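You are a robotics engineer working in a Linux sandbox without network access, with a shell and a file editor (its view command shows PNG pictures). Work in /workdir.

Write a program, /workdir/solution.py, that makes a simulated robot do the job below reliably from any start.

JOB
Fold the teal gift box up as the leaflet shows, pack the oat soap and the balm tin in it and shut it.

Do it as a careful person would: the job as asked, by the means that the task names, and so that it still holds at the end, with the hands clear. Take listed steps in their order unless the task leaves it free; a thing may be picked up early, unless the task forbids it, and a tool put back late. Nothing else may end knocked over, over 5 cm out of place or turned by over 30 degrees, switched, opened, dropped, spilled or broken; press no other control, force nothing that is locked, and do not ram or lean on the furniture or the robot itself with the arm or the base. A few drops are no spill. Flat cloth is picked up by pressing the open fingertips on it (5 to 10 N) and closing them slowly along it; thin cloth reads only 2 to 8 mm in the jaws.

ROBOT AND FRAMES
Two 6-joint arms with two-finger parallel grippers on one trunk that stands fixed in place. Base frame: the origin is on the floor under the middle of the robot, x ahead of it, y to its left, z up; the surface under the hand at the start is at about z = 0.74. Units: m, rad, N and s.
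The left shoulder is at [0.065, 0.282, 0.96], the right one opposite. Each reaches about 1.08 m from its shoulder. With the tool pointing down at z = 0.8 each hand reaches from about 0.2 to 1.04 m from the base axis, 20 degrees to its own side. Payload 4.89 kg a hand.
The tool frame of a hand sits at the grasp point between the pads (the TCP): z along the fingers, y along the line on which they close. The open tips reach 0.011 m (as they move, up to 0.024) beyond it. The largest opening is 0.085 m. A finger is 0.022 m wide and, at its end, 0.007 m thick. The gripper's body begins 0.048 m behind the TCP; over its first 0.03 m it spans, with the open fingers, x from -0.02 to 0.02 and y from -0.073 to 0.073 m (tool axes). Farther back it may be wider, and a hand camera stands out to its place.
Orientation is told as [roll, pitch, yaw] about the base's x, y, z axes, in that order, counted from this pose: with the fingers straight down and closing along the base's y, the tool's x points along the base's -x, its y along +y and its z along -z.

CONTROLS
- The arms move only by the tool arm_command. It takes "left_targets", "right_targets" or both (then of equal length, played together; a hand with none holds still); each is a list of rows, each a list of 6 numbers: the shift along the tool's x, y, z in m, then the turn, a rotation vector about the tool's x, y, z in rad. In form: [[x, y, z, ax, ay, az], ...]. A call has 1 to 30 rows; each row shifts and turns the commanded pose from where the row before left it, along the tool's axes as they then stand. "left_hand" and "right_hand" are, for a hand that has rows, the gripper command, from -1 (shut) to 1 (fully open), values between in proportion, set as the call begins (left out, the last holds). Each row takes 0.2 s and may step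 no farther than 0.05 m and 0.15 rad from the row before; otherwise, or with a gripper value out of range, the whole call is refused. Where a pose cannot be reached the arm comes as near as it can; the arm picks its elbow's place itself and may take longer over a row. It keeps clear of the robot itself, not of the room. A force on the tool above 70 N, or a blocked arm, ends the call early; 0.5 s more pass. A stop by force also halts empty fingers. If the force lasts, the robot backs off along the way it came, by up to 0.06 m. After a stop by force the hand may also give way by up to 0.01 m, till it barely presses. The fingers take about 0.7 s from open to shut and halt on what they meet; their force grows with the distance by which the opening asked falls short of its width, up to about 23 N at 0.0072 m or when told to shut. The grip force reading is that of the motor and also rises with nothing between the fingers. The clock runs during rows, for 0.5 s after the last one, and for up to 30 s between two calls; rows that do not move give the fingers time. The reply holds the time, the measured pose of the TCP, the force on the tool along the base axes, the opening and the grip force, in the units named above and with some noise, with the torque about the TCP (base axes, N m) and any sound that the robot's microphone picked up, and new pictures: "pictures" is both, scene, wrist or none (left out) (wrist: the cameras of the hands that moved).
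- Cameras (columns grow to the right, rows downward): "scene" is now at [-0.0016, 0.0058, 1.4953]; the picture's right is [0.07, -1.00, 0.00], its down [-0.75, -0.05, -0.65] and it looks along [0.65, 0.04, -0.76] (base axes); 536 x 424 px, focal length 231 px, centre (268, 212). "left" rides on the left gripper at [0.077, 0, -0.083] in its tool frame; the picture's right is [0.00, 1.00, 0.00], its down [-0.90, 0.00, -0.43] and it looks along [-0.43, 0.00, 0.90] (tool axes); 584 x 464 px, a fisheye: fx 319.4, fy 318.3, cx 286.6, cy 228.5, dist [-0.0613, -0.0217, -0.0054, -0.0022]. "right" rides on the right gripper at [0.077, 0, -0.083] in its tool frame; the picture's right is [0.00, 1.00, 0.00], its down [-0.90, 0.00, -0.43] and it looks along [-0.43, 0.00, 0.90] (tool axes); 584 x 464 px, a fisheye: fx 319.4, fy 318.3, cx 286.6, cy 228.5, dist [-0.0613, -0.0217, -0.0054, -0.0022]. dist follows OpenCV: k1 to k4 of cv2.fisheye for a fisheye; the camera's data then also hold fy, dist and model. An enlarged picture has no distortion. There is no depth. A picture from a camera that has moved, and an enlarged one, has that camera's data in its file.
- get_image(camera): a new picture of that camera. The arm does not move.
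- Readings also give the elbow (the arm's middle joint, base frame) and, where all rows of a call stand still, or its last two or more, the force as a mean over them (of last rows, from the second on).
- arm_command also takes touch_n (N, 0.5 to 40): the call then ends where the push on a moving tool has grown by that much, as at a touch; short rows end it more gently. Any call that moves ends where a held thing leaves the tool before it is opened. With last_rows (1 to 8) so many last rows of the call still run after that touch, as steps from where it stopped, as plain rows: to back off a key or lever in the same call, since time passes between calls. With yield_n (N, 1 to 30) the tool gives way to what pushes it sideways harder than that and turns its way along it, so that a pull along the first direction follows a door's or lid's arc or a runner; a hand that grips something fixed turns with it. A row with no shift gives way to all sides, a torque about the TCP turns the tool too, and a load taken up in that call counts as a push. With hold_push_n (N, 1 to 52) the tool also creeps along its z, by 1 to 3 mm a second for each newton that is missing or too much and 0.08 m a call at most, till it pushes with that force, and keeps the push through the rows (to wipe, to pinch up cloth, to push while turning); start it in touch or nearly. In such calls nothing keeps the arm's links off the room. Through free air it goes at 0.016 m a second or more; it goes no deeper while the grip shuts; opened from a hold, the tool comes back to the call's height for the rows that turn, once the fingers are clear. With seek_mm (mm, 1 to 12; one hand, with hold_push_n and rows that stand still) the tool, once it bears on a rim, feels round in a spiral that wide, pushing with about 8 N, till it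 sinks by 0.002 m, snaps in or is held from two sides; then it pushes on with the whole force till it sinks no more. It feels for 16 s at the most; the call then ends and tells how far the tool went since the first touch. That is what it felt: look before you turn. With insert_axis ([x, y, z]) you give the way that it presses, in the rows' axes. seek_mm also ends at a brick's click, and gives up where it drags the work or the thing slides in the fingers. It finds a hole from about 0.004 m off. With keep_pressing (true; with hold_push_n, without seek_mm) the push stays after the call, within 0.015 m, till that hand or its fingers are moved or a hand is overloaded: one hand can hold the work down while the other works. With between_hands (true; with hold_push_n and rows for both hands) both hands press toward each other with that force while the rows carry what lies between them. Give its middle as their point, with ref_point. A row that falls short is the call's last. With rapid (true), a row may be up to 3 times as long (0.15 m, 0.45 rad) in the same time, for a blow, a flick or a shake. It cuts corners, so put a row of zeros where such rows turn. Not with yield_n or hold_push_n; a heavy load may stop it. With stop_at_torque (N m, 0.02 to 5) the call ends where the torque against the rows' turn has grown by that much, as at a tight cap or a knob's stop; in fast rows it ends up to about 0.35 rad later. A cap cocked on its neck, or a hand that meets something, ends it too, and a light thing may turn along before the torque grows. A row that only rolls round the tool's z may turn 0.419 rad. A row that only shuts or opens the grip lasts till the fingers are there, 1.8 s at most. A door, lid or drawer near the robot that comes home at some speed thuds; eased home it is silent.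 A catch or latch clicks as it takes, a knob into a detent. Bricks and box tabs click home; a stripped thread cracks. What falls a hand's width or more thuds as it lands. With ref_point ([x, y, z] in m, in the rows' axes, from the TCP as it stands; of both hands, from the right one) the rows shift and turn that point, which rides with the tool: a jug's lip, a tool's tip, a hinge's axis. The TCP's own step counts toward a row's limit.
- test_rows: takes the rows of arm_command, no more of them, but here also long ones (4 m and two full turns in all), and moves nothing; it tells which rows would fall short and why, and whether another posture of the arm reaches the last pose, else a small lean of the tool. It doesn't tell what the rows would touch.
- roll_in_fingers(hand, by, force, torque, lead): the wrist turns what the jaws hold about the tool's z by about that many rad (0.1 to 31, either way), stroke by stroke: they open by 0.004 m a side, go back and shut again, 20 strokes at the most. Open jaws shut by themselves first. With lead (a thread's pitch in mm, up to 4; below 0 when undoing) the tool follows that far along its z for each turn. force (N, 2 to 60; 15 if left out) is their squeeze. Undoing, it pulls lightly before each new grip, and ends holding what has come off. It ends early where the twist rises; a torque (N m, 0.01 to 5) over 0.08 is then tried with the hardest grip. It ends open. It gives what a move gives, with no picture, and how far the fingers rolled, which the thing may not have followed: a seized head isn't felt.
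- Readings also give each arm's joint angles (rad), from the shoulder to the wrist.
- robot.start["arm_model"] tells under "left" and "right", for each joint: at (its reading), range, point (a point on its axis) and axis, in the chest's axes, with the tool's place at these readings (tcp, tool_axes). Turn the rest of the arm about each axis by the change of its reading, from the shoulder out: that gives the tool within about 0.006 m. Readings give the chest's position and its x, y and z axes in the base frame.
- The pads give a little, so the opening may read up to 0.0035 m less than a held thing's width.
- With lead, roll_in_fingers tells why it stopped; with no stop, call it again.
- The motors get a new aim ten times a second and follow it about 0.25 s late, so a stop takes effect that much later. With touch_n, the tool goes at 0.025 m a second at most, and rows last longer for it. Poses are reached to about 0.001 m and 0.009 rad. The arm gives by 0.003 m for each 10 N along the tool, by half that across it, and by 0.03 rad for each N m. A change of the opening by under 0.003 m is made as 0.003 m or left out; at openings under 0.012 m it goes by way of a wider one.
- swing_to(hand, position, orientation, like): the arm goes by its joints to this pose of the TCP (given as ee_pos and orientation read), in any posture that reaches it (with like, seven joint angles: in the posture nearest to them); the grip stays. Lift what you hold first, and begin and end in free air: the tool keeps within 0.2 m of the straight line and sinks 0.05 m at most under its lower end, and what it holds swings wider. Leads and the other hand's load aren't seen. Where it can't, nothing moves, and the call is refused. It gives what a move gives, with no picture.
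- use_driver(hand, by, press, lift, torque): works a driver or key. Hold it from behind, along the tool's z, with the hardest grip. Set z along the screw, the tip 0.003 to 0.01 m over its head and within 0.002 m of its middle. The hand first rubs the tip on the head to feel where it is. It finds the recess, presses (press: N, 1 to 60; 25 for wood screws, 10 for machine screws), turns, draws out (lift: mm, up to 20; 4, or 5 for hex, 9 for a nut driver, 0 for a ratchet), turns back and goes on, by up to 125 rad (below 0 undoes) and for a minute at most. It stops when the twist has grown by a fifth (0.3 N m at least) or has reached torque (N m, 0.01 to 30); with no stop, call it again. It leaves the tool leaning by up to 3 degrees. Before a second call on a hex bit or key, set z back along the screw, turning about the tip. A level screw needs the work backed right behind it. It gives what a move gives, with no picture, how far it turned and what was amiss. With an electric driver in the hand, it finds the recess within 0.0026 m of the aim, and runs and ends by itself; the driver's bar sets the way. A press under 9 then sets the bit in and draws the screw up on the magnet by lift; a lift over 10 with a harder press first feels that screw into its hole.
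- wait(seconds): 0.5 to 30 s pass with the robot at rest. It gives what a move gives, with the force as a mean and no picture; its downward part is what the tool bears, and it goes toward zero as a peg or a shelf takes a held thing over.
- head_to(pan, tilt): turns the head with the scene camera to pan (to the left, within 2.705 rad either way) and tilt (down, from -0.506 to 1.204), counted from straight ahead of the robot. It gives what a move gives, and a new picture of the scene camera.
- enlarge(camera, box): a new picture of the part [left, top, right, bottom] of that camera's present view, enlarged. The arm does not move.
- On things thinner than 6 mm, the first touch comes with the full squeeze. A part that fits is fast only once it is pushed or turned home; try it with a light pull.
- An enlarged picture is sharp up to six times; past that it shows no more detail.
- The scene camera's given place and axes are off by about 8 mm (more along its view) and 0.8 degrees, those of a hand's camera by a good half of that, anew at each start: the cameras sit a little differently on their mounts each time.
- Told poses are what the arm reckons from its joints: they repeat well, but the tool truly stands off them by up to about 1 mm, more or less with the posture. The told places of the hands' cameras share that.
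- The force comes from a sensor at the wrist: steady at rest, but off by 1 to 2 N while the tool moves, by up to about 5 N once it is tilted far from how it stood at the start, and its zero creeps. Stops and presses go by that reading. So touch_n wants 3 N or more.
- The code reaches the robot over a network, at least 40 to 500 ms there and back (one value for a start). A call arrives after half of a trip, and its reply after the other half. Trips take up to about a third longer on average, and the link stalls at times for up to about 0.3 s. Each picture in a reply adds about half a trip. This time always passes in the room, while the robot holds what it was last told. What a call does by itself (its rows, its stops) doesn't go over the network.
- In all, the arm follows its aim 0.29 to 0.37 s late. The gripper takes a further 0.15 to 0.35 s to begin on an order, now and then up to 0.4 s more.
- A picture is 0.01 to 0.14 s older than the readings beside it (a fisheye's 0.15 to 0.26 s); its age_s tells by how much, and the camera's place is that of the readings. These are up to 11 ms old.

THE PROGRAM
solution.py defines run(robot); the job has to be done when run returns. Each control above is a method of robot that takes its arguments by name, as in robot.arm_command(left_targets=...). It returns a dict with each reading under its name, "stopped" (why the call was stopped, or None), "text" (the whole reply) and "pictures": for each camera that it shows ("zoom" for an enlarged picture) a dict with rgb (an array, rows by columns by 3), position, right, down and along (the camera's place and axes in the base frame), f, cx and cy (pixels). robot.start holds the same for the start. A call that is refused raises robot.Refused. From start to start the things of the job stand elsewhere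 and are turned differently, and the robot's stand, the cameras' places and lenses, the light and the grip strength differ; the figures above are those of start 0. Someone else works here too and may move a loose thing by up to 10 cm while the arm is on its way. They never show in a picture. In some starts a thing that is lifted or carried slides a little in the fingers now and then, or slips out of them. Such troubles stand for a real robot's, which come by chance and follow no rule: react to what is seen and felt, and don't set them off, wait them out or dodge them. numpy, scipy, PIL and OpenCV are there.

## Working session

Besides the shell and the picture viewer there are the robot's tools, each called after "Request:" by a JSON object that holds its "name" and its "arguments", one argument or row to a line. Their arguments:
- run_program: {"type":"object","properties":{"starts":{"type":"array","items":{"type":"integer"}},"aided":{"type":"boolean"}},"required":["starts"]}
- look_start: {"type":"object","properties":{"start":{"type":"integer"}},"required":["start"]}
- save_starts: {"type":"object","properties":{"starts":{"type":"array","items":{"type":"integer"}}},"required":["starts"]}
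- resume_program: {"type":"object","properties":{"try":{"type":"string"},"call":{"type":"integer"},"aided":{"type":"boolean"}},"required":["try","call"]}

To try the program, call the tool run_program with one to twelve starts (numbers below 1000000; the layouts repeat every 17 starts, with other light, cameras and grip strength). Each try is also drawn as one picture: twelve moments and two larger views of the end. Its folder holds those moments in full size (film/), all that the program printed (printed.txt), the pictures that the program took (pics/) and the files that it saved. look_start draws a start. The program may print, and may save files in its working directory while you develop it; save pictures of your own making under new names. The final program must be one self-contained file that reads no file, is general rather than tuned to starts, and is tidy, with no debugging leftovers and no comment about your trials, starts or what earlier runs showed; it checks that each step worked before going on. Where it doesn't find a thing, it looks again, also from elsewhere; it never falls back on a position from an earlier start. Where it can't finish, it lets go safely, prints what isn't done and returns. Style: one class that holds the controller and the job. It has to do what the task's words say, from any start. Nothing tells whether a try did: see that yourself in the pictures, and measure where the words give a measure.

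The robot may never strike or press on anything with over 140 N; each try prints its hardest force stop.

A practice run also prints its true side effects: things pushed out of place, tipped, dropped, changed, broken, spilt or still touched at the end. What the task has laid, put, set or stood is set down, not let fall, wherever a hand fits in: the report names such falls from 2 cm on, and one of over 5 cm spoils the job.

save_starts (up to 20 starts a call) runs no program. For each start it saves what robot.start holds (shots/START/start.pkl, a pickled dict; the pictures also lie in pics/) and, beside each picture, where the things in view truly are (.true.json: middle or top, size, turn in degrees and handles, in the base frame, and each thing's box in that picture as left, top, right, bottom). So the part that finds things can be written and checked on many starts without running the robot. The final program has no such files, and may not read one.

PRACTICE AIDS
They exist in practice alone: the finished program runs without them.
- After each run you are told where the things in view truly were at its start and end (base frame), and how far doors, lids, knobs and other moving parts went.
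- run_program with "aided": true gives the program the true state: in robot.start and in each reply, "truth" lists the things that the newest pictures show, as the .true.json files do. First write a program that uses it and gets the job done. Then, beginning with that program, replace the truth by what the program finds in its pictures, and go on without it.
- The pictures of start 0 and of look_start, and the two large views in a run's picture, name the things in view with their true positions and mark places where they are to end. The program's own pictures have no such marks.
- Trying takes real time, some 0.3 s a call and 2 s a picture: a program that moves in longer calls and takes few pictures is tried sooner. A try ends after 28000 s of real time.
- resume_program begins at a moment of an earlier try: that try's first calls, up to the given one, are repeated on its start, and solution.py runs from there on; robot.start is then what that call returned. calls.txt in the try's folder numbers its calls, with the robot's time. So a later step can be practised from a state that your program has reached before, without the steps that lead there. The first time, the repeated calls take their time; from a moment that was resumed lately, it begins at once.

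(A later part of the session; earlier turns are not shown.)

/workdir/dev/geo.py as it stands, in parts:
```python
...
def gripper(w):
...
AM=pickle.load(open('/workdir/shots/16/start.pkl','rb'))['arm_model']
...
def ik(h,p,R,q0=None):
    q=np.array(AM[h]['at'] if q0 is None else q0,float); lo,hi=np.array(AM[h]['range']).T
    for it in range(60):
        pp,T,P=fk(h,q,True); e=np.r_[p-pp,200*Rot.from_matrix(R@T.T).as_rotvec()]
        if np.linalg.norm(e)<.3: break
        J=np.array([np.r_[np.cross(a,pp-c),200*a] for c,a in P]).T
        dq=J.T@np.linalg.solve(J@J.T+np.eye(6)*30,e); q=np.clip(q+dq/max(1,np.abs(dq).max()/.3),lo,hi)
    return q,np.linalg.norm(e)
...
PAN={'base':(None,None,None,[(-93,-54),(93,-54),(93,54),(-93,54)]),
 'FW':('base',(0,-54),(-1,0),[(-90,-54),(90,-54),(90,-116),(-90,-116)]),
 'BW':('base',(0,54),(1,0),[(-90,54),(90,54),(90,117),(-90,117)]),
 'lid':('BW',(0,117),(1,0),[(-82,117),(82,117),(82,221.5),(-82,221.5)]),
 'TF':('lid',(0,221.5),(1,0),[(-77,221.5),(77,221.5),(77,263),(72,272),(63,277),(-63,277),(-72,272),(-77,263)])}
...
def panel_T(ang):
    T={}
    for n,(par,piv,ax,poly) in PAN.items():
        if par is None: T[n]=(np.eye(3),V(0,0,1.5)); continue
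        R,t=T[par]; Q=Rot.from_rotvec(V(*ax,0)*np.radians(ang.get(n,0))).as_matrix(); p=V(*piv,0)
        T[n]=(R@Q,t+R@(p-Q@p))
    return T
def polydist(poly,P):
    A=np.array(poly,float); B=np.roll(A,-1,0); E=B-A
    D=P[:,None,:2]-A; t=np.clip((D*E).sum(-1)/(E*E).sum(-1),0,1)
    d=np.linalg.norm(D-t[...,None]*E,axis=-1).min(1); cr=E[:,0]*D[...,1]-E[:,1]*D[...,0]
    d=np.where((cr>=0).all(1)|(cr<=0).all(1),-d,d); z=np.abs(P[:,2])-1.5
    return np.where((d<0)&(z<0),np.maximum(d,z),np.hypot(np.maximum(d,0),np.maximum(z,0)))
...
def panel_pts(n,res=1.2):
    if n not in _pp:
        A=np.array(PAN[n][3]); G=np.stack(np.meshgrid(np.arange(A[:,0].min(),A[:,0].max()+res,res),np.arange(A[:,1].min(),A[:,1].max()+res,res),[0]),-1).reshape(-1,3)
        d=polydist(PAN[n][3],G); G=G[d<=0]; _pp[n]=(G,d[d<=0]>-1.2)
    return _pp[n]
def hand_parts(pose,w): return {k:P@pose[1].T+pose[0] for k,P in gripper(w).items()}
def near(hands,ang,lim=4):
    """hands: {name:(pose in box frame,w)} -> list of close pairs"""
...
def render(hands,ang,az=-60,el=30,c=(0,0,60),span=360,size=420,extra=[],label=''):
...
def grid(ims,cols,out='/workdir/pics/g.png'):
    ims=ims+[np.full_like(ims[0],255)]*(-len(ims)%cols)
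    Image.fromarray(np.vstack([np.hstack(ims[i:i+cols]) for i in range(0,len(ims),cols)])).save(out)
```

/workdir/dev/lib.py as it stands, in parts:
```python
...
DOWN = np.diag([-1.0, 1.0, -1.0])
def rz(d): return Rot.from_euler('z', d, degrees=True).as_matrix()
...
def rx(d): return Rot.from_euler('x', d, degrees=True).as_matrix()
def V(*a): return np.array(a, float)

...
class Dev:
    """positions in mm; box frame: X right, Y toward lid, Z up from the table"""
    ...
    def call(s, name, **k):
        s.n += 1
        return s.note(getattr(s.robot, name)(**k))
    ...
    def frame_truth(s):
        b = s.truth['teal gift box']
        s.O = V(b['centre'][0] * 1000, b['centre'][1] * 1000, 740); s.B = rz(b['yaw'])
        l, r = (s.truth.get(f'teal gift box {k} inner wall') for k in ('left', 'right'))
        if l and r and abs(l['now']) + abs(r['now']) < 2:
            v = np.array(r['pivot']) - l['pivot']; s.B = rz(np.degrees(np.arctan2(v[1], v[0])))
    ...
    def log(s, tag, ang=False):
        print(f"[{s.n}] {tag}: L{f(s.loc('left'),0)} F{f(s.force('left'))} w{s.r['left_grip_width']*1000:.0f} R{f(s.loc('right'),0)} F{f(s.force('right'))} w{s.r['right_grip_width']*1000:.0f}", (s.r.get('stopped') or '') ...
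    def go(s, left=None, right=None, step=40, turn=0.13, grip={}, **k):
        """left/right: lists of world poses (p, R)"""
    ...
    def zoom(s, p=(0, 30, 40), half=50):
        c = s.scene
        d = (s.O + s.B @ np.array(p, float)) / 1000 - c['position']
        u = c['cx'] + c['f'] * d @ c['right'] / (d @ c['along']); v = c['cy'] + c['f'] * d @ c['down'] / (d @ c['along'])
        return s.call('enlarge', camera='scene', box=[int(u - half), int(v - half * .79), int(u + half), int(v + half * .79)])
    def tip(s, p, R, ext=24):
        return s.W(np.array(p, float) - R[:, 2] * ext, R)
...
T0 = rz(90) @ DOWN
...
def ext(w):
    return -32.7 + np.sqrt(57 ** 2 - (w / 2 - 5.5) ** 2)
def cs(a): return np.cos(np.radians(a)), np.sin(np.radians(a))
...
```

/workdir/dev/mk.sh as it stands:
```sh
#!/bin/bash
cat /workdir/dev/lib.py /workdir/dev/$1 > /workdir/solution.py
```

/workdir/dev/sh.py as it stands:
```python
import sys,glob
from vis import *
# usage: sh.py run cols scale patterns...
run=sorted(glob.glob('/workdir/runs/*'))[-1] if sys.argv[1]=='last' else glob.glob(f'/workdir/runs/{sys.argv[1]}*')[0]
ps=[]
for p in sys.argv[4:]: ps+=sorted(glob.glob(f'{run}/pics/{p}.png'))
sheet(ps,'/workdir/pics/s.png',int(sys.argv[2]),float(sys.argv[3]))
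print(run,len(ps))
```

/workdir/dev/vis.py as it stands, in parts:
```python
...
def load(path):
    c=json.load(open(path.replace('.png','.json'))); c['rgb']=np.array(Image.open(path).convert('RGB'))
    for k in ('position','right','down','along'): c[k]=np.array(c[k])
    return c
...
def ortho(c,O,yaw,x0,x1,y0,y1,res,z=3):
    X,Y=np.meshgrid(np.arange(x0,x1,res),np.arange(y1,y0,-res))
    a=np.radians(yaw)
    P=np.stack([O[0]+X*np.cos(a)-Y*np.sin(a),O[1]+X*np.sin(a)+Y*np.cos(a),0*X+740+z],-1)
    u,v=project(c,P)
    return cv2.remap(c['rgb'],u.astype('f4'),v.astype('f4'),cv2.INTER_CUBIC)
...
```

Request:
{"name": "run_program", "arguments": {
  "starts": [13],
  "aided": true
}}

```text
start 13: the program ran to its end; ended at 111 s after 37 calls; force stops 0; side effects: gift box is still touched; picture: runs/012_start13/film.png
truly, at the start (base frame, m): teal gift box middle [0.625, -0.059, 0.741], turned -86.0 degrees; oat soap middle [0.769, 0.23, 0.749], turned -104.0 degrees; teal gift box inside top [0.629, -0.059, 0.743], turned -86.0 degrees; balm tin middle [0.658, -0.347, 0.749], turned -82.0 degrees; teal gift box left inner wall middle [0.61, 0.134, 0.741], turned to 0.0 degrees (shut 90.0, open 0.0); teal gift box right inner wall middle [0.64, -0.253, 0.741], turned to 0.0 degrees (shut 90.0, open 0.0); teal gift box left wall top middle [0.612, 0.1, 0.741], turned to 0.0 degrees (shut 90.0, open 0.0); teal gift box right wall top middle [0.637, -0.219, 0.741], turned to 0.0 degrees (shut 90.0, open 0.0); teal gift box left outer wall middle [0.615, 0.065, 0.741], turned to -0.0 degrees (shut 90.0, open 0.0); teal gift box left back ear middle [0.7, 0.061, 0.741], turned to 0.0 degrees (shut 90.0, open 0.0); teal gift box right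 outer wall middle [0.634, -0.184, 0.741], turned to -0.0 degrees (shut 90.0, open 0.0); teal gift box right front ear middle [0.55, -0.179, 0.741], turned to -0.0 degrees (shut 90.0, open 0.0); teal gift box left front ear middle [0.532, 0.048, 0.741], turned to -0.0 degrees (shut 90.0, open 0.0); teal gift box right back ear middle [0.717, -0.166, 0.741], turned to 0.0 degrees (shut 90.0, open 0.0); teal gift box left lid wing middle [0.786, 0.059, 0.741], turned to 0.0 degrees (shut 90.0, open 0.0); teal gift box right lid wing middle [0.802, -0.151, 0.741], turned to 0.0 degrees (shut 90.0, open 0.0)
truly, at the end (base frame, m): teal gift box middle [0.634, -0.062, 0.741], turned -82.0 degrees; oat soap middle [0.769, 0.23, 0.749], turned -104.0 degrees; teal gift box inside top [0.638, -0.062, 0.743], turned -82.0 degrees; balm tin middle [0.658, -0.347, 0.749], turned -82.0 degrees; teal gift box back wall middle [0.718, -0.05, 0.741], turned to 0.0 degrees (shut 90.0, open 0.0); teal gift box left outer wall middle [0.615, 0.061, 0.741], turned to 0.0 degrees (shut 90.0, open 0.0); teal gift box front wall middle [0.581, -0.07, 0.773], turned to 90.5 degrees (shut 90.0, open 0.0); teal gift box left back ear middle [0.7, 0.063, 0.742], turned to 0.0 degrees (shut 90.0, open 0.0); teal gift box right front ear middle [0.587, -0.182, 0.772], turned to -24.5 degrees (shut 90.0, open 0.0); teal gift box left front ear middle [0.554, 0.039, 0.772], turned to -24.5 degrees (shut 90.0, open 0.0); teal gift box left wall top middle [0.61, 0.096, 0.742], turned to 0.0 degrees (shut 90.0, open 0.0); teal gift box lid middle [0.801, -0.037, 0.741], turned to -0.0 degrees (shut 90.0, open 0.0); teal gift box left inner wall middle [0.605, 0.13, 0.742], turned to -0.0 degrees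 (shut 90.0, open 0.0); teal gift box left lid wing middle [0.786, 0.067, 0.742], turned to 0.0 degrees (shut 90.0, open 0.0); teal gift box right back ear middle [0.734, -0.162, 0.742], turned to 0.0 degrees (shut 90.0, open 0.0); teal gift box right outer wall middle [0.652, -0.186, 0.742], turned to 0.0 degrees (shut 90.0, open 0.0)
truly, parts that move: teal gift box left inner wall turns from 90 (shut) to 0 (open) degrees: 0 at the start, 0 to 0 on the way, -0 at the end; teal gift box right inner wall turns from 90 (shut) to 0 (open) degrees: 0 at the start, 0 to 0 on the way, -0 at the end; teal gift box left wall top turns from 90 (shut) to 0 (open) degrees: 0 at the start, 0 to 0 on the way, 0 at the end; teal gift box right wall top turns from 90 (shut) to 0 (open) degrees: 0 at the start, 0 to 0 on the way, 0 at the end; teal gift box left outer wall turns from 90 (shut) to 0 (open) degrees: -0 at the start, -0 to 0.7 on the way, 0 at the end; teal gift box left back ear turns from 90 (shut) to 0 (open) degrees: 0 at the start, 0 to 0 on the way, 0 at the end; teal gift box right outer wall turns from 90 (shut) to 0 (open) degrees: -0 at the start, -0 to 0.7 on the way, 0 at the end; teal gift box right front ear turns from 90 (shut) to 0 (open) degrees: -0 at the start, -46.4 to -0 on the way, -24.5 at the end
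[4] press: L(-40,29,14) F(-4.2,-6.0,17.8) w86 R(55,-83,19) F(-0.5,0.1,0.3) w85   
[6] a40: L(-40,32,14) F(-2.1,4.0,15.1) w86 R(55,-59,57) F(2.7,-8.0,0.1) w86   BW=1 FW=34 LOW=1 ROW=1 |(1,4,2) y-85 t1
[8] rel: L(-40,32,14) F(-1.9,3.1,14.8) w86 R(55,-82,19) F(-0.7,-0.8,0.2) w85   FW=12 |(1,4,1) y-85 t0
[10] a40: L(-40,32,14) F(-2.5,2.8,15.1) w86 R(56,-57,58) F(-0.4,0.0,-0.6) w85   FW=13 |(1,4,1) y-85 t0
[12] rel: L(-40,32,14) F(-2.4,2.8,15.3) w86 R(55,-82,19) F(-0.5,0.0,0.6) w85   FW=13 |(1,4,1) y-85 t0
[16] to90: L(-40,33,15) F(-1.3,5.6,15.4) w86 R(59,-76,68) F(-2.1,-4.8,-1.8) w0   BW=3 FW=68 |(4,10,4) y-82 t3
[18] rel: L(-40,32,14) F(-1.5,5.1,13.5) w86 R(60,-143,43) F(-1.2,0.6,-0.4) w0   FW=33 |(4,9,1) y-82 t0
[20] to120: L(-40,32,14) F(-0.6,4.3,13.5) w86 R(59,-51,70) F(-1.1,-4.3,-0.2) w0   FW=102 |(4,9,1) y-82 t0
[22] rel: L(-40,32,14) F(-1.0,5.3,13.0) w86 R(60,-143,43) F(-0.8,-0.5,-0.4) w0   FW=52 |(4,9,1) y-82 t0
[24] to150: L(-40,32,14) F(-1.0,4.0,14.1) w86 R(60,-29,59) F(-0.3,-1.6,1.9) w0   FW=131 |(4,9,1) y-82 t0
[26] rel: L(-40,32,14) F(-0.9,4.1,13.4) w86 R(60,-143,43) F(-0.5,0.4,-0.7) w0   FW=68 |(4,9,1) y-82 t0
[28] to175: L(-40,32,14) F(0.0,4.5,12.6) w86 R(59,-21,49) F(-2.2,-10.6,17.8) w0   FW=147 LFE=-27 RFE=-27 |(4,9,1) y-82 t0
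[30] rel: L(-40,32,14) F(-0.8,4.1,13.4) w86 R(60,-143,43) F(-0.6,0.4,-0.6) w0   FW=78 LFE=-13 RFE=-13 |(4,9,1) y-82 t0
[33] dwell: L(-39,32,14) F(-0.4,3.8,13.2) w86 R(59,-18,44) F(-1.4,-3.0,9.4) w0   FW=151 LFE=-46 RFE=-46 |(4,9,1) y-82 t0
[35] rel: L(-39,32,14) F(-0.6,3.4,13.2) w86 R(60,-142,44) F(-1.2,0.4,-1.0) w0   FW=90 LFE=-24 RFE=-24 |(4,9,1) y-82 t0
[37] later: L(-39,32,14) F(-0.5,2.7,13.6) w86 R(60,-143,44) F(-1.2,0.5,-0.9) w0   FW=90 LFE=-24 RFE=-24 |(4,9,1) y-82 t0
```

```bash
cd /workdir/dev; cat > e6.py <<'EOF'
def run(robot):
    d = Dev(robot); d.call('get_image',camera='scene'); d.frame_truth()
    RC = rx(20)@T0
    def C(a,r=45,off=12):
        c,s=cs(a); return d.tip((60,-54-r*c-off*s,max(6,1.5+r*s-off*c)),RC)
    amax=130
    for dw in (0,10,20,30,60,120):
        d.go(right=[C(a) for a in np.linspace(45,amax,6)],step=30)
        while dw>0: d.call('wait',seconds=min(dw,30)); dw-=30
        d.zoom(); d.log(f'dwell',True)
        d.go(right=[C(a) for a in np.linspace(amax,40,4)],step=40); d.zoom(); d.log(f'rel',True)
    d.call('wait',seconds=30);d.call('wait',seconds=30);d.zoom(); d.log(f'later',True)
EOF
./mk.sh e6.py
```

```text
(no output)
```

Request:
{"name": "resume_program", "arguments": {
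  "try": "012_start13",
  "call": 22,
  "aided": true
}}

```text
start 13: the program ran to its end; ended at 379 s after 37 calls; force stops 0; side effects: gift box is still touched; picture: runs/013_start13/film.png
truly, at the start (base frame, m): teal gift box middle [0.625, -0.059, 0.741], turned -86.0 degrees; oat soap middle [0.769, 0.23, 0.749], turned -104.0 degrees; teal gift box inside top [0.629, -0.059, 0.743], turned -86.0 degrees; balm tin middle [0.658, -0.347, 0.749], turned -82.0 degrees; teal gift box left inner wall middle [0.61, 0.134, 0.741], turned to 0.0 degrees (shut 90.0, open 0.0); teal gift box right inner wall middle [0.64, -0.253, 0.741], turned to 0.0 degrees (shut 90.0, open 0.0); teal gift box left wall top middle [0.612, 0.1, 0.741], turned to 0.0 degrees (shut 90.0, open 0.0); teal gift box right wall top middle [0.637, -0.219, 0.741], turned to 0.0 degrees (shut 90.0, open 0.0); teal gift box left outer wall middle [0.615, 0.065, 0.741], turned to -0.0 degrees (shut 90.0, open 0.0); teal gift box left back ear middle [0.7, 0.061, 0.741], turned to 0.0 degrees (shut 90.0, open 0.0); teal gift box right outer wall middle [0.634, -0.184, 0.741], turned to -0.0 degrees (shut 90.0, open 0.0); teal gift box right front ear middle [0.55, -0.179, 0.741], turned to -0.0 degrees (shut 90.0, open 0.0); teal gift box left front ear middle [0.532, 0.048, 0.741], turned to -0.0 degrees (shut 90.0, open 0.0); teal gift box right back ear middle [0.717, -0.166, 0.741], turned to 0.0 degrees (shut 90.0, open 0.0); teal gift box left lid wing middle [0.786, 0.059, 0.741], turned to 0.0 degrees (shut 90.0, open 0.0); teal gift box right lid wing middle [0.802, -0.151, 0.741], turned to 0.0 degrees (shut 90.0, open 0.0)
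truly, at the end (base frame, m): teal gift box middle [0.633, -0.062, 0.741], turned -81.0 degrees; oat soap middle [0.769, 0.23, 0.749], turned -104.0 degrees; teal gift box inside top [0.637, -0.062, 0.743], turned -81.0 degrees; balm tin middle [0.658, -0.347, 0.749], turned -82.0 degrees; teal gift box right front ear middle [0.589, -0.184, 0.77], turned to 0.0 degrees (shut 90.0, open 0.0); teal gift box front wall middle [0.571, -0.072, 0.771], turned to 73.5 degrees (shut 90.0, open 0.0); teal gift box back wall middle [0.718, -0.05, 0.741], turned to 0.0 degrees (shut 90.0, open 0.0); teal gift box left outer wall middle [0.615, 0.061, 0.742], turned to 0.5 degrees (shut 90.0, open 0.0); teal gift box left back ear middle [0.7, 0.063, 0.742], turned to 0.0 degrees (shut 90.0, open 0.0); teal gift box left front ear middle [0.555, 0.041, 0.77], turned to 0.0 degrees (shut 90.0, open 0.0); teal gift box left wall top middle [0.61, 0.096, 0.742], turned to -0.0 degrees (shut 90.0, open 0.0); teal gift box right outer wall middle [0.652, -0.186, 0.742], turned to 0.4 degrees (shut 90.0, open 0.0); teal gift box lid middle [0.801, -0.037, 0.741], turned to -0.0 degrees (shut 90.0, open 0.0); teal gift box right wall top middle [0.657, -0.221, 0.742], turned to -0.0 degrees (shut 90.0, open 0.0); teal gift box left inner wall middle [0.605, 0.129, 0.742], turned to -0.0 degrees (shut 90.0, open 0.0); teal gift box left lid wing middle [0.786, 0.067, 0.741], turned to 0.0 degrees (shut 90.0, open 0.0)
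truly, parts that move: teal gift box left inner wall turns from 90 (shut) to 0 (open) degrees: 0 at the start, 0 to 0 on the way, -0 at the end; teal gift box right inner wall turns from 90 (shut) to 0 (open) degrees: 0 at the start, 0 to 0 on the way, 0 at the end; teal gift box left wall top turns from 90 (shut) to 0 (open) degrees: 0 at the start, 0 to 0 on the way, -0 at the end; teal gift box right wall top turns from 90 (shut) to 0 (open) degrees: 0 at the start, 0 to 0 on the way, -0 at the end; teal gift box left outer wall turns from 90 (shut) to 0 (open) degrees: -0 at the start, -0 to 0.7 on the way, 0.5 at the end; teal gift box left back ear turns from 90 (shut) to 0 (open) degrees: 0 at the start, 0 to 0 on the way, 0 at the end; teal gift box right outer wall turns from 90 (shut) to 0 (open) degrees: -0 at the start, -0 to 0.7 on the way, 0.4 at the end; teal gift box right front ear turns from 90 (shut) to 0 (open) degrees: -0 at the start, -0 to -0 on the way, 0 at the end
[3] dwell: L(-42,26,14) F(-0.6,3.9,14.5) w86 R(60,-42,67) F(-0.3,-3.2,1.2) w0   FW=124 |(0,0,1) y-82 t0
[5] rel: L(-42,26,14) F(-1.1,4.4,14.6) w86 R(60,-104,44) F(-1.3,0.7,1.1) w0   FW=64 |(0,0,1) y-82 t0
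[8] dwell: L(-42,26,14) F(-0.9,4.1,14.4) w86 R(60,-42,67) F(-0.4,-2.0,1.9) w0   FW=124 |(0,0,1) y-82 t0
[10] rel: L(-42,26,14) F(-1.0,4.1,14.3) w86 R(60,-104,44) F(-1.5,0.5,0.4) w0   FW=73 |(0,0,1) y-82 t0
[13] dwell: L(-42,26,13) F(-0.7,3.7,14.3) w86 R(60,-42,67) F(-0.1,-1.4,2.3) w0   FW=124 |(0,0,1) y-82 t0
[15] rel: L(-42,26,13) F(-1.9,3.3,14.4) w86 R(60,-105,44) F(-0.4,0.6,0.8) w0   FW=74 |(0,0,1) y-82 t0
[18] dwell: L(-42,26,14) F(-0.8,3.3,14.3) w86 R(60,-43,67) F(-1.1,-1.7,2.2) w0   FW=124 |(0,0,1) y-82 t0
[20] rel: L(-42,26,14) F(-1.1,3.3,14.3) w86 R(60,-104,43) F(-1.0,0.1,1.1) w0   FW=74 |(0,0,1) y-82 t0
[24] dwell: L(-42,25,13) F(-0.9,2.6,14.5) w86 R(59,-43,67) F(-0.6,-1.5,1.9) w0   FW=124 |(0,0,1) y-81 t0
[26] rel: L(-42,25,13) F(-1.9,2.5,14.8) w86 R(60,-104,44) F(-1.2,0.7,0.5) w0   FW=74 |(0,0,1) y-81 t0
[32] dwell: L(-42,25,13) F(-0.8,1.9,14.6) w86 R(60,-43,67) F(-1.5,-1.2,2.7) w0   FW=124 |(0,0,1) y-81 t0
[34] rel: L(-42,25,13) F(-1.3,2.2,15.4) w86 R(60,-104,44) F(-1.3,1.6,1.4) w0   FW=74 |(0,0,1) y-81 t0
[37] later: L(-42,25,14) F(-1.0,1.5,14.7) w86 R(60,-104,44) F(-1.4,1.7,1.4) w0   FW=74 |(-0,-1,1) y-81 t0
```

```bash
cd /workdir/dev
python3 - <<'EOF'
from vis import *
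ims=[]
for s in range(17):
    c=load(f'../shots/{s}/pics/000_scene.png')
    im=ortho(c,(0,0),-90,-620,620,380,1280,3.8,z=0)
    for x in range(400,1300,100): cv2.line(im,(0,int((1280-x)/3.8)),(400,int((1280-x)/3.8)),(255,0,0) if x%500==0 else (255,255,255),1)
    cv2.line(im,(163,0),(163,400),(255,255,255),1); cv2.putText(im,str(s),(3,15),0,.6,(0,0,255),2)
    ims.append(im)
ims.append(ims[0]*0)
Image.fromarray(np.vstack([np.hstack(ims[i:i+6]) for i in (0,6,12)])).save('../pics/o.png')
EOF
```

```text
(no output)
```

View /workdir/pics/o.png

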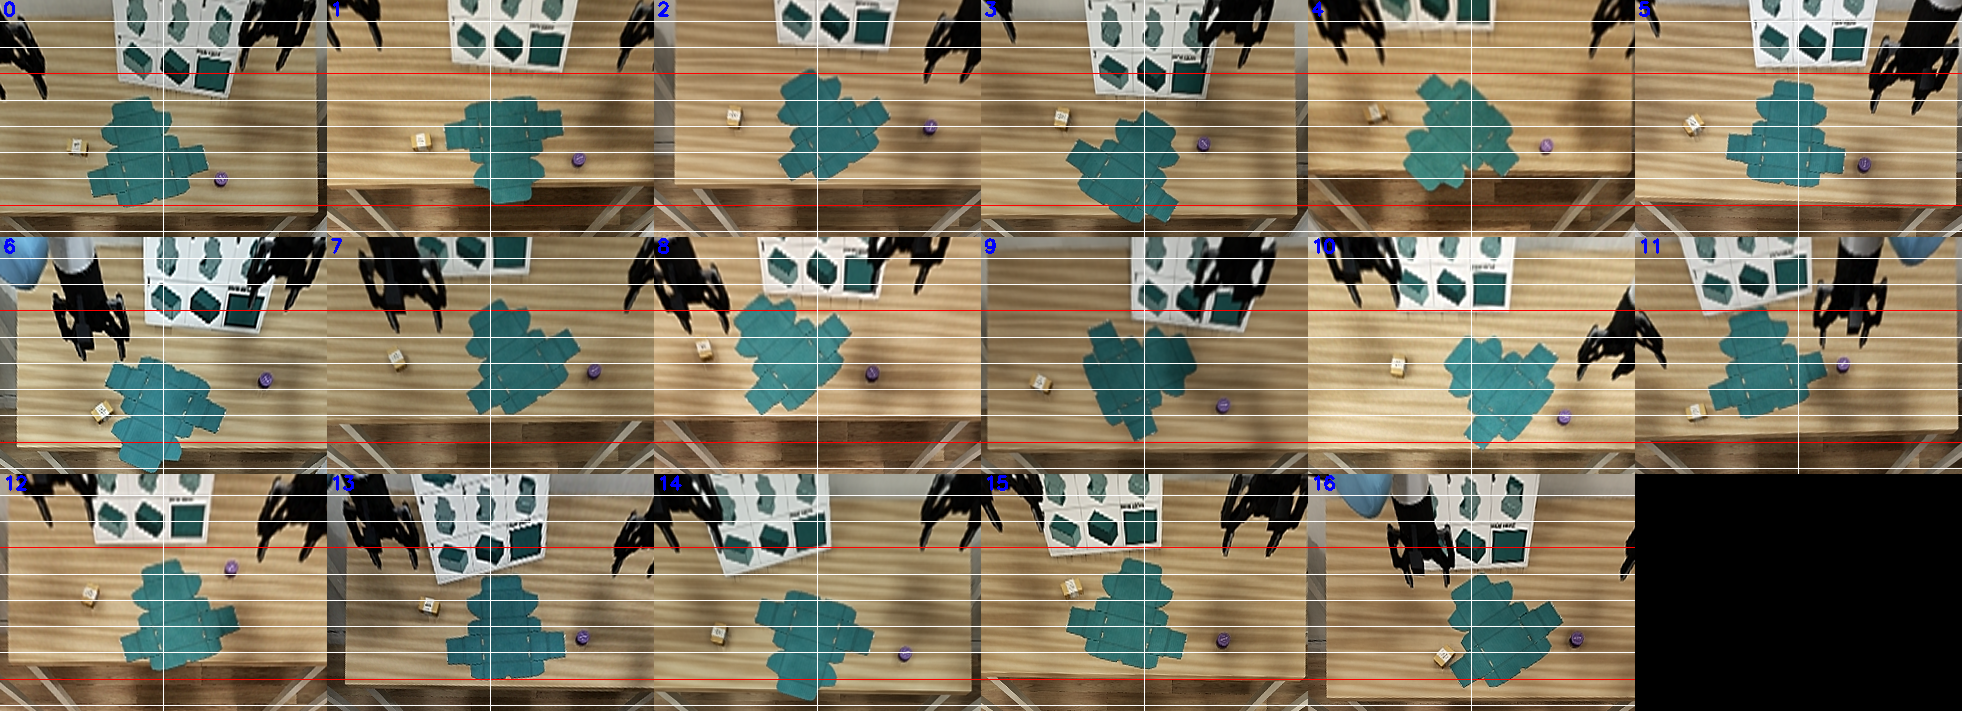

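```bash
cd /workdir/dev; cat >> lib.py <<'EOF'
def tool(cam, lean=0, toward=0):
    c, s = cs(toward)
    return Rot.from_rotvec(V(-s, c, 0) * np.radians(lean)).as_matrix() @ rz(cam - 180) @ DOWN
def mirror_pose(pose):
    p, R = pose; return p * V(-1, 1, 1), np.diag([-1., 1, 1]) @ R @ np.diag([1., -1, 1])
def at_tip(p, R, w=0): return np.array(p, float) - R[:, 2] * ext(w), R
def at_pad(p, R, w, out, depth=0):
    """pad face of the finger lying toward `out`, `depth` behind its tip, at p"""
    side = np.sign(R[:, 1] @ out)
    return np.array(p, float) - R @ V(0, side * w / 2, ext(w) - depth), R
def swing(hinge, out, r, a, lift=0):
    c, s = cs(a); return np.array(hinge, float) + out * (r * c + lift * s) + V(0, 0, r * s - lift * c)
EOF
cat > opt.py <<'EOF'
from geo import *
import itertools
def cloud(states,workers,skip=()):
    P=[]
    for A in states:
        for n,(R,t) in panel_T(A).items():
            Q=panel_pts(n)[0][::7]@R.T+t; P.append(Q[Q[:,2]>5])
    for pose,w in workers: P.append(np.vstack(list(hand_parts(pose,w).values()))[::3])
    return cKDTree(np.vstack(P))
def world(pose,x,y=0): return V(x,y,740)+rz(-90)@pose[0], rz(-90)@pose[1]
def reach(h,pose,xs=(520,700)):
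    out=[]
    for x in xs:
        p,R=world(pose,x); q0=np.array(AM[h]['at']); 
        q0[6]=0
        q,e=ik(h,p,R,q0)
        if e>1:
            for s in (-2,2):
                q0[6]=s; q,e=ik(h,p,R,q0)
                if e<1: break
        out.append((e<1,q))
    return out
def search(tree,pts,leans,towards,cams,w=0,h='left',top=8):
    G=np.vstack([v[::5] for k,v in gripper(w).items()]); res=[]
    for p,l,t,c in itertools.product(pts,leans,towards,cams):
        if l==0 and t!=towards[0]: continue
        pose=at_tip((*p,3),tool(c,l,t),w); P=G@pose[1].T+pose[0]
        d=tree.query(P,distance_upper_bound=40)[0].min()-1.5
        far=G[:,2]<-20; d=min(d,P[far,2].min()-8)
        res.append((round(min(d,40),1),p,l,t,c))
    res.sort(key=lambda r:-r[0]+r[2]*.1)
    k=0
    for r in res:
        rr=reach(h,at_tip((*r[1],3),tool(r[4],r[2],r[3]),w))
        if all(a for a,_ in rr): print(r,rr[0][1].round(1),rr[1][1].round(1)); k+=1
        if k>=top: break
if __name__=='__main__':
    print('back wall holder')
    tr=cloud([dict(BW=a,lid=5) for a in (90,105,120,136)],[])
    search(tr,[(-70,-35),(-50,-35),(-20,-35),(-75,-42)],(30,40,50,55),(-90,-110,-130,-150),range(-180,180,30))
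    print('front wall holder')
    Y=V(0,-1,0)
    wk=[(at_pad(swing((55,-54,1.5),Y,r,a),tool(0,l,-90),45,Y),45) for a,r,l in ((0,62,10),(45,55,25),(90,45,30),(138,45,30))]
    tr=cloud([dict(BW=82,lid=5,FW=a) for a in (90,105,120,138)],wk)
    search(tr,[(x,y) for x in (-60,-40) for y in (15,22,28)],(0,10,20,30),(-90,-120,-150,180),range(-180,180,30))
EOF
time python3 opt.py
```

```text
back wall holder
(np.float64(10.6), (-75, -42), 50, -130, 60) [0.3 0.9 0.  2.5 4.2 1.3 3. ] [0.2 0.9 0.  2.1 3.8 1.2 3. ]
(np.float64(9.4), (-75, -42), 50, -150, 30) [0.1 0.8 0.  2.5 3.9 0.9 2.4] [0.1 0.9 0.  2.  3.5 0.9 2.4]
(np.float64(7.5), (-70, -35), 50, -110, 90) [ 0.5  0.9  0.   2.4  4.2  1.7 -2.7] [ 0.3  0.9  0.   2.   3.8  1.6 -2.8]
(np.float64(7.5), (-75, -42), 50, -110, 90) [ 0.5  0.9  0.   2.4  4.2  1.7 -2.7] [ 0.3  0.9  0.   2.   3.8  1.5 -2.8]
(np.float64(7.8), (-70, -35), 55, -150, 30) [0.1 0.9 0.  2.4 4.1 0.8 2.5] [0.1 0.9 0.  2.  3.6 0.8 2.4]
(np.float64(7.8), (-75, -42), 55, -150, 30) [0.1 0.9 0.  2.5 4.1 0.8 2.4] [0.  0.9 0.  2.  3.6 0.8 2.4]
(np.float64(7.1), (-70, -35), 50, -130, 60) [0.3 0.9 0.  2.4 4.2 1.3 3. ] [0.2 0.9 0.  2.  3.7 1.2 3. ]
(np.float64(6.6), (-50, -35), 50, -110, 90) [ 0.5  0.9  0.   2.4  4.1  1.7 -2.7] [ 0.4  0.9  0.   2.   3.8  1.6 -2.8]
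front wall holder
(np.float64(4.9), (-60, 22), 10, -90, -90) [0.5 0.6 0.  2.  2.7 1.6 0.4] [0.3 0.8 0.  1.5 2.5 1.6 0.3]
(np.float64(4.9), (-40, 22), 10, -90, -90) [0.5 0.6 0.  1.9 2.7 1.7 0.5] [0.4 0.8 0.  1.4 2.4 1.6 0.4]
(np.float64(4.9), (-60, 28), 20, -120, -90) [0.4 0.6 0.  2.1 3.  1.5 0.4] [0.3 0.8 0.  1.6 2.8 1.5 0.3]
(np.float64(4.9), (-40, 28), 20, -120, -90) [0.4 0.6 0.  2.1 3.  1.5 0.4] [0.3 0.8 0.  1.6 2.8 1.5 0.3]
(np.float64(5.6), (-60, 28), 30, -150, -90) [0.2 0.6 0.  2.2 3.2 1.2 0.3] [0.2 0.8 0.  1.7 2.9 1.2 0.3]
(np.float64(5.5), (-40, 28), 30, -150, -90) [0.3 0.6 0.  2.2 3.2 1.2 0.4] [0.2 0.8 0.  1.7 2.9 1.2 0.3]
(np.float64(4.0), (-60, 22), 20, -150, -90) [0.3 0.6 0.  2.1 2.9 1.3 0.3] [0.2 0.8 0.  1.6 2.6 1.3 0.3]
(np.float64(4.0), (-40, 22), 20, -150, -90) [0.3 0.6 0.  2.1 2.9 1.3 0.4] [0.3 0.8 0.  1.6 2.6 1.3 0.3]
real	0m12.114s
user	0m12.109s
sys	0m0.116s
```

```bash
cd /workdir/dev; cat >> geo.py <<'EOF'
def kids(n): return [n]+[k for c,v in PAN.items() if v[0]==n for k in kids(c)]
def push(pose,w,ang,joint,amax=178):
    P=np.vstack([v for k,v in hand_parts(pose,w).items() if k not in('cam','block')]); P=P[((P-pose[0])@pose[1][:,2])>-100]
    while ang.get(joint,0)<amax:
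        T=panel_T(ang); d=1
        for n in kids(joint):
            Q=(P-T[n][1])@T[n][0]; Q=Q[np.abs(Q[:,2])<1.5]
            if len(Q): d=min(d,polydist(PAN[n][3],Q).min())
        if d>-0.3: break
        ang[joint]=ang.get(joint,0)+1
    return ang
def interp(a,b,t): return a[0]+(b[0]-a[0])*t, a[1]@Rot.from_rotvec(Rot.from_matrix(a[1].T@b[1]).as_rotvec()*t).as_matrix()
def world(pose,x,y=0): return V(x,y,740)+rz(-90)@pose[0], rz(-90)@pose[1]
def trace(path,w,ang,joint,other=None,h='right',lim=8,show=None,xs=(520,700),**view):
    ang=dict(ang); ims=[]; q={}
    for i,pose in enumerate(path):
        wi=w[i] if isinstance(w,list) else w
        if joint:
            n=1 if i==0 else int(np.linalg.norm(pose[0]-path[i-1][0])/1.5)+2
            for t in np.arange(1,n+1)/n: push(interp(path[max(i-1,0)],pose,t),wi,ang,joint)
        H={h[0]:(pose,wi)}
        if other: H['l' if h=='right' else 'r']=other
        bad=''
        for x in xs:
            if x not in q:
                for s in (0,-2,2):
                    q0=np.array(AM[h]['at']); q0[6]=s; q[x],e=ik(h,*world(pose,x),q0)
                    if e<1: break
            else: q[x],e=ik(h,*world(pose,x),q[x])
            if e>1: bad+=f' UNREACH{x}:{e:.0f}'
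        txt=' '.join(t for t in near(H,ang,lim).split() if not(other and t.startswith(('l.pad','l.back') if h=='right' else ('r.pad','r.back')) and t.split(':')[1][:4] in('tabl','base')))
        print(i,ang.get(joint),txt,bad,f'q7={q[xs[0]][6]:.1f}')
        if show and i in show: ims.append(render(H,ang,label=str(i),**view))
    return ims
EOF
cat > o2.py <<'EOF'
from geo import *
def ear_path(s):   # s=-1 front, +1 back
    out=[]
    for e in (-20,0,25,50,75,100,125,150):
        c,n=cs(e); r=32; off=np.interp(e,[0,90,150],[13,10,13])
        toward=s*np.interp(e,[0,150],[15,-30])
        out.append(at_tip((90+r*c+off*n,s*(57-r*n+off*c),20),tool(toward-90,40,toward)))
    return out
hold=(at_tip((-35,0,3),tool(-90,10,180)),0)
A=dict(FW=82,BW=82,lid=8)
ims=trace(ear_path(-1),0,A,'RFE',hold,show=[0,7],az=-50,el=45)
A['RFE']=90
ims+=trace(ear_path(1),0,A,'RBE',hold,show=[0,7],az=-50,el=45)
grid(ims,4)
EOF
python3 o2.py
```

```text
0 None l.block:lid=5 l.block:LLW=6  q7=0.4
1 1 r.pad+:RFE=-0 r.back+:RFE=2 r.pad-:RFE=2 r.back-:RFE=8 l.block:lid=5 l.block:LLW=6  q7=0.3
2 28 r.pad+:RFE=0 r.back+:RFE=2 r.pad-:RFE=4 l.block:lid=5 l.block:LLW=6  q7=0.1
3 52 r.pad+:RFE=-0 r.back+:RFE=1 r.pad-:RFE=5 l.block:lid=5 l.block:LLW=6  q7=-0.0
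4 75 r.pad+:RFE=-0 r.back+:RFE=1 r.pad-:RFE=5 l.block:lid=5 l.block:LLW=6  q7=-0.1
5 96 r.pad+:RFE=-0 r.back+:RFE=0 r.pad-:RFE=5 l.block:lid=5 l.block:LLW=6  q7=-0.3
6 118 r.pad+:RFE=-0 r.back+:RFE=1 r.pad-:RFE=5 r.block:RLW=3 l.block:lid=5 l.block:LLW=6  q7=-0.4
7 147 r.pad+:RFE=0 r.back+:RFE=3 r.pad-:RFE=4 r.body:RLW=7 r.block:RLW=-1 l.block:lid=5 l.block:LLW=6  q7=-0.5
0 None r.coup+:RLW=5 l.block:lid=5 l.block:LLW=6  q7=-0.3
1 1 r.pad+:RBE=-0 r.back+:RBE=2 r.coup+:RLW=-1 r.pad-:RBE=2 r.back-:RBE=8 l.block:lid=5 l.block:LLW=6  q7=-0.3
2 28 r.pad+:RBE=0 r.back+:RBE=2 r.coup+:RLW=-1 r.pad-:RBE=4 l.block:lid=5 l.block:LLW=6  q7=-0.2
3 52 r.pad+:RBE=-0 r.back+:RBE=1 r.pad-:RBE=5 l.block:lid=5 l.block:LLW=6  q7=-0.0
4 75 r.pad+:RBE=-0 r.back+:RBE=1 r.pad-:RBE=5 l.block:lid=5 l.block:LLW=6  q7=0.2
5 96 r.pad+:RBE=-0 r.back+:RBE=0 r.pad-:RBE=5 l.block:lid=5 l.block:LLW=6  q7=0.4
6 118 r.pad+:RBE=-0 r.back+:RBE=1 r.pad-:RBE=5 l.block:lid=5 l.block:LLW=6  q7=0.6
7 147 r.pad+:RBE=0 r.back+:RBE=3 r.pad-:RBE=4 l.block:lid=5 l.block:LLW=6  q7=0.8
```

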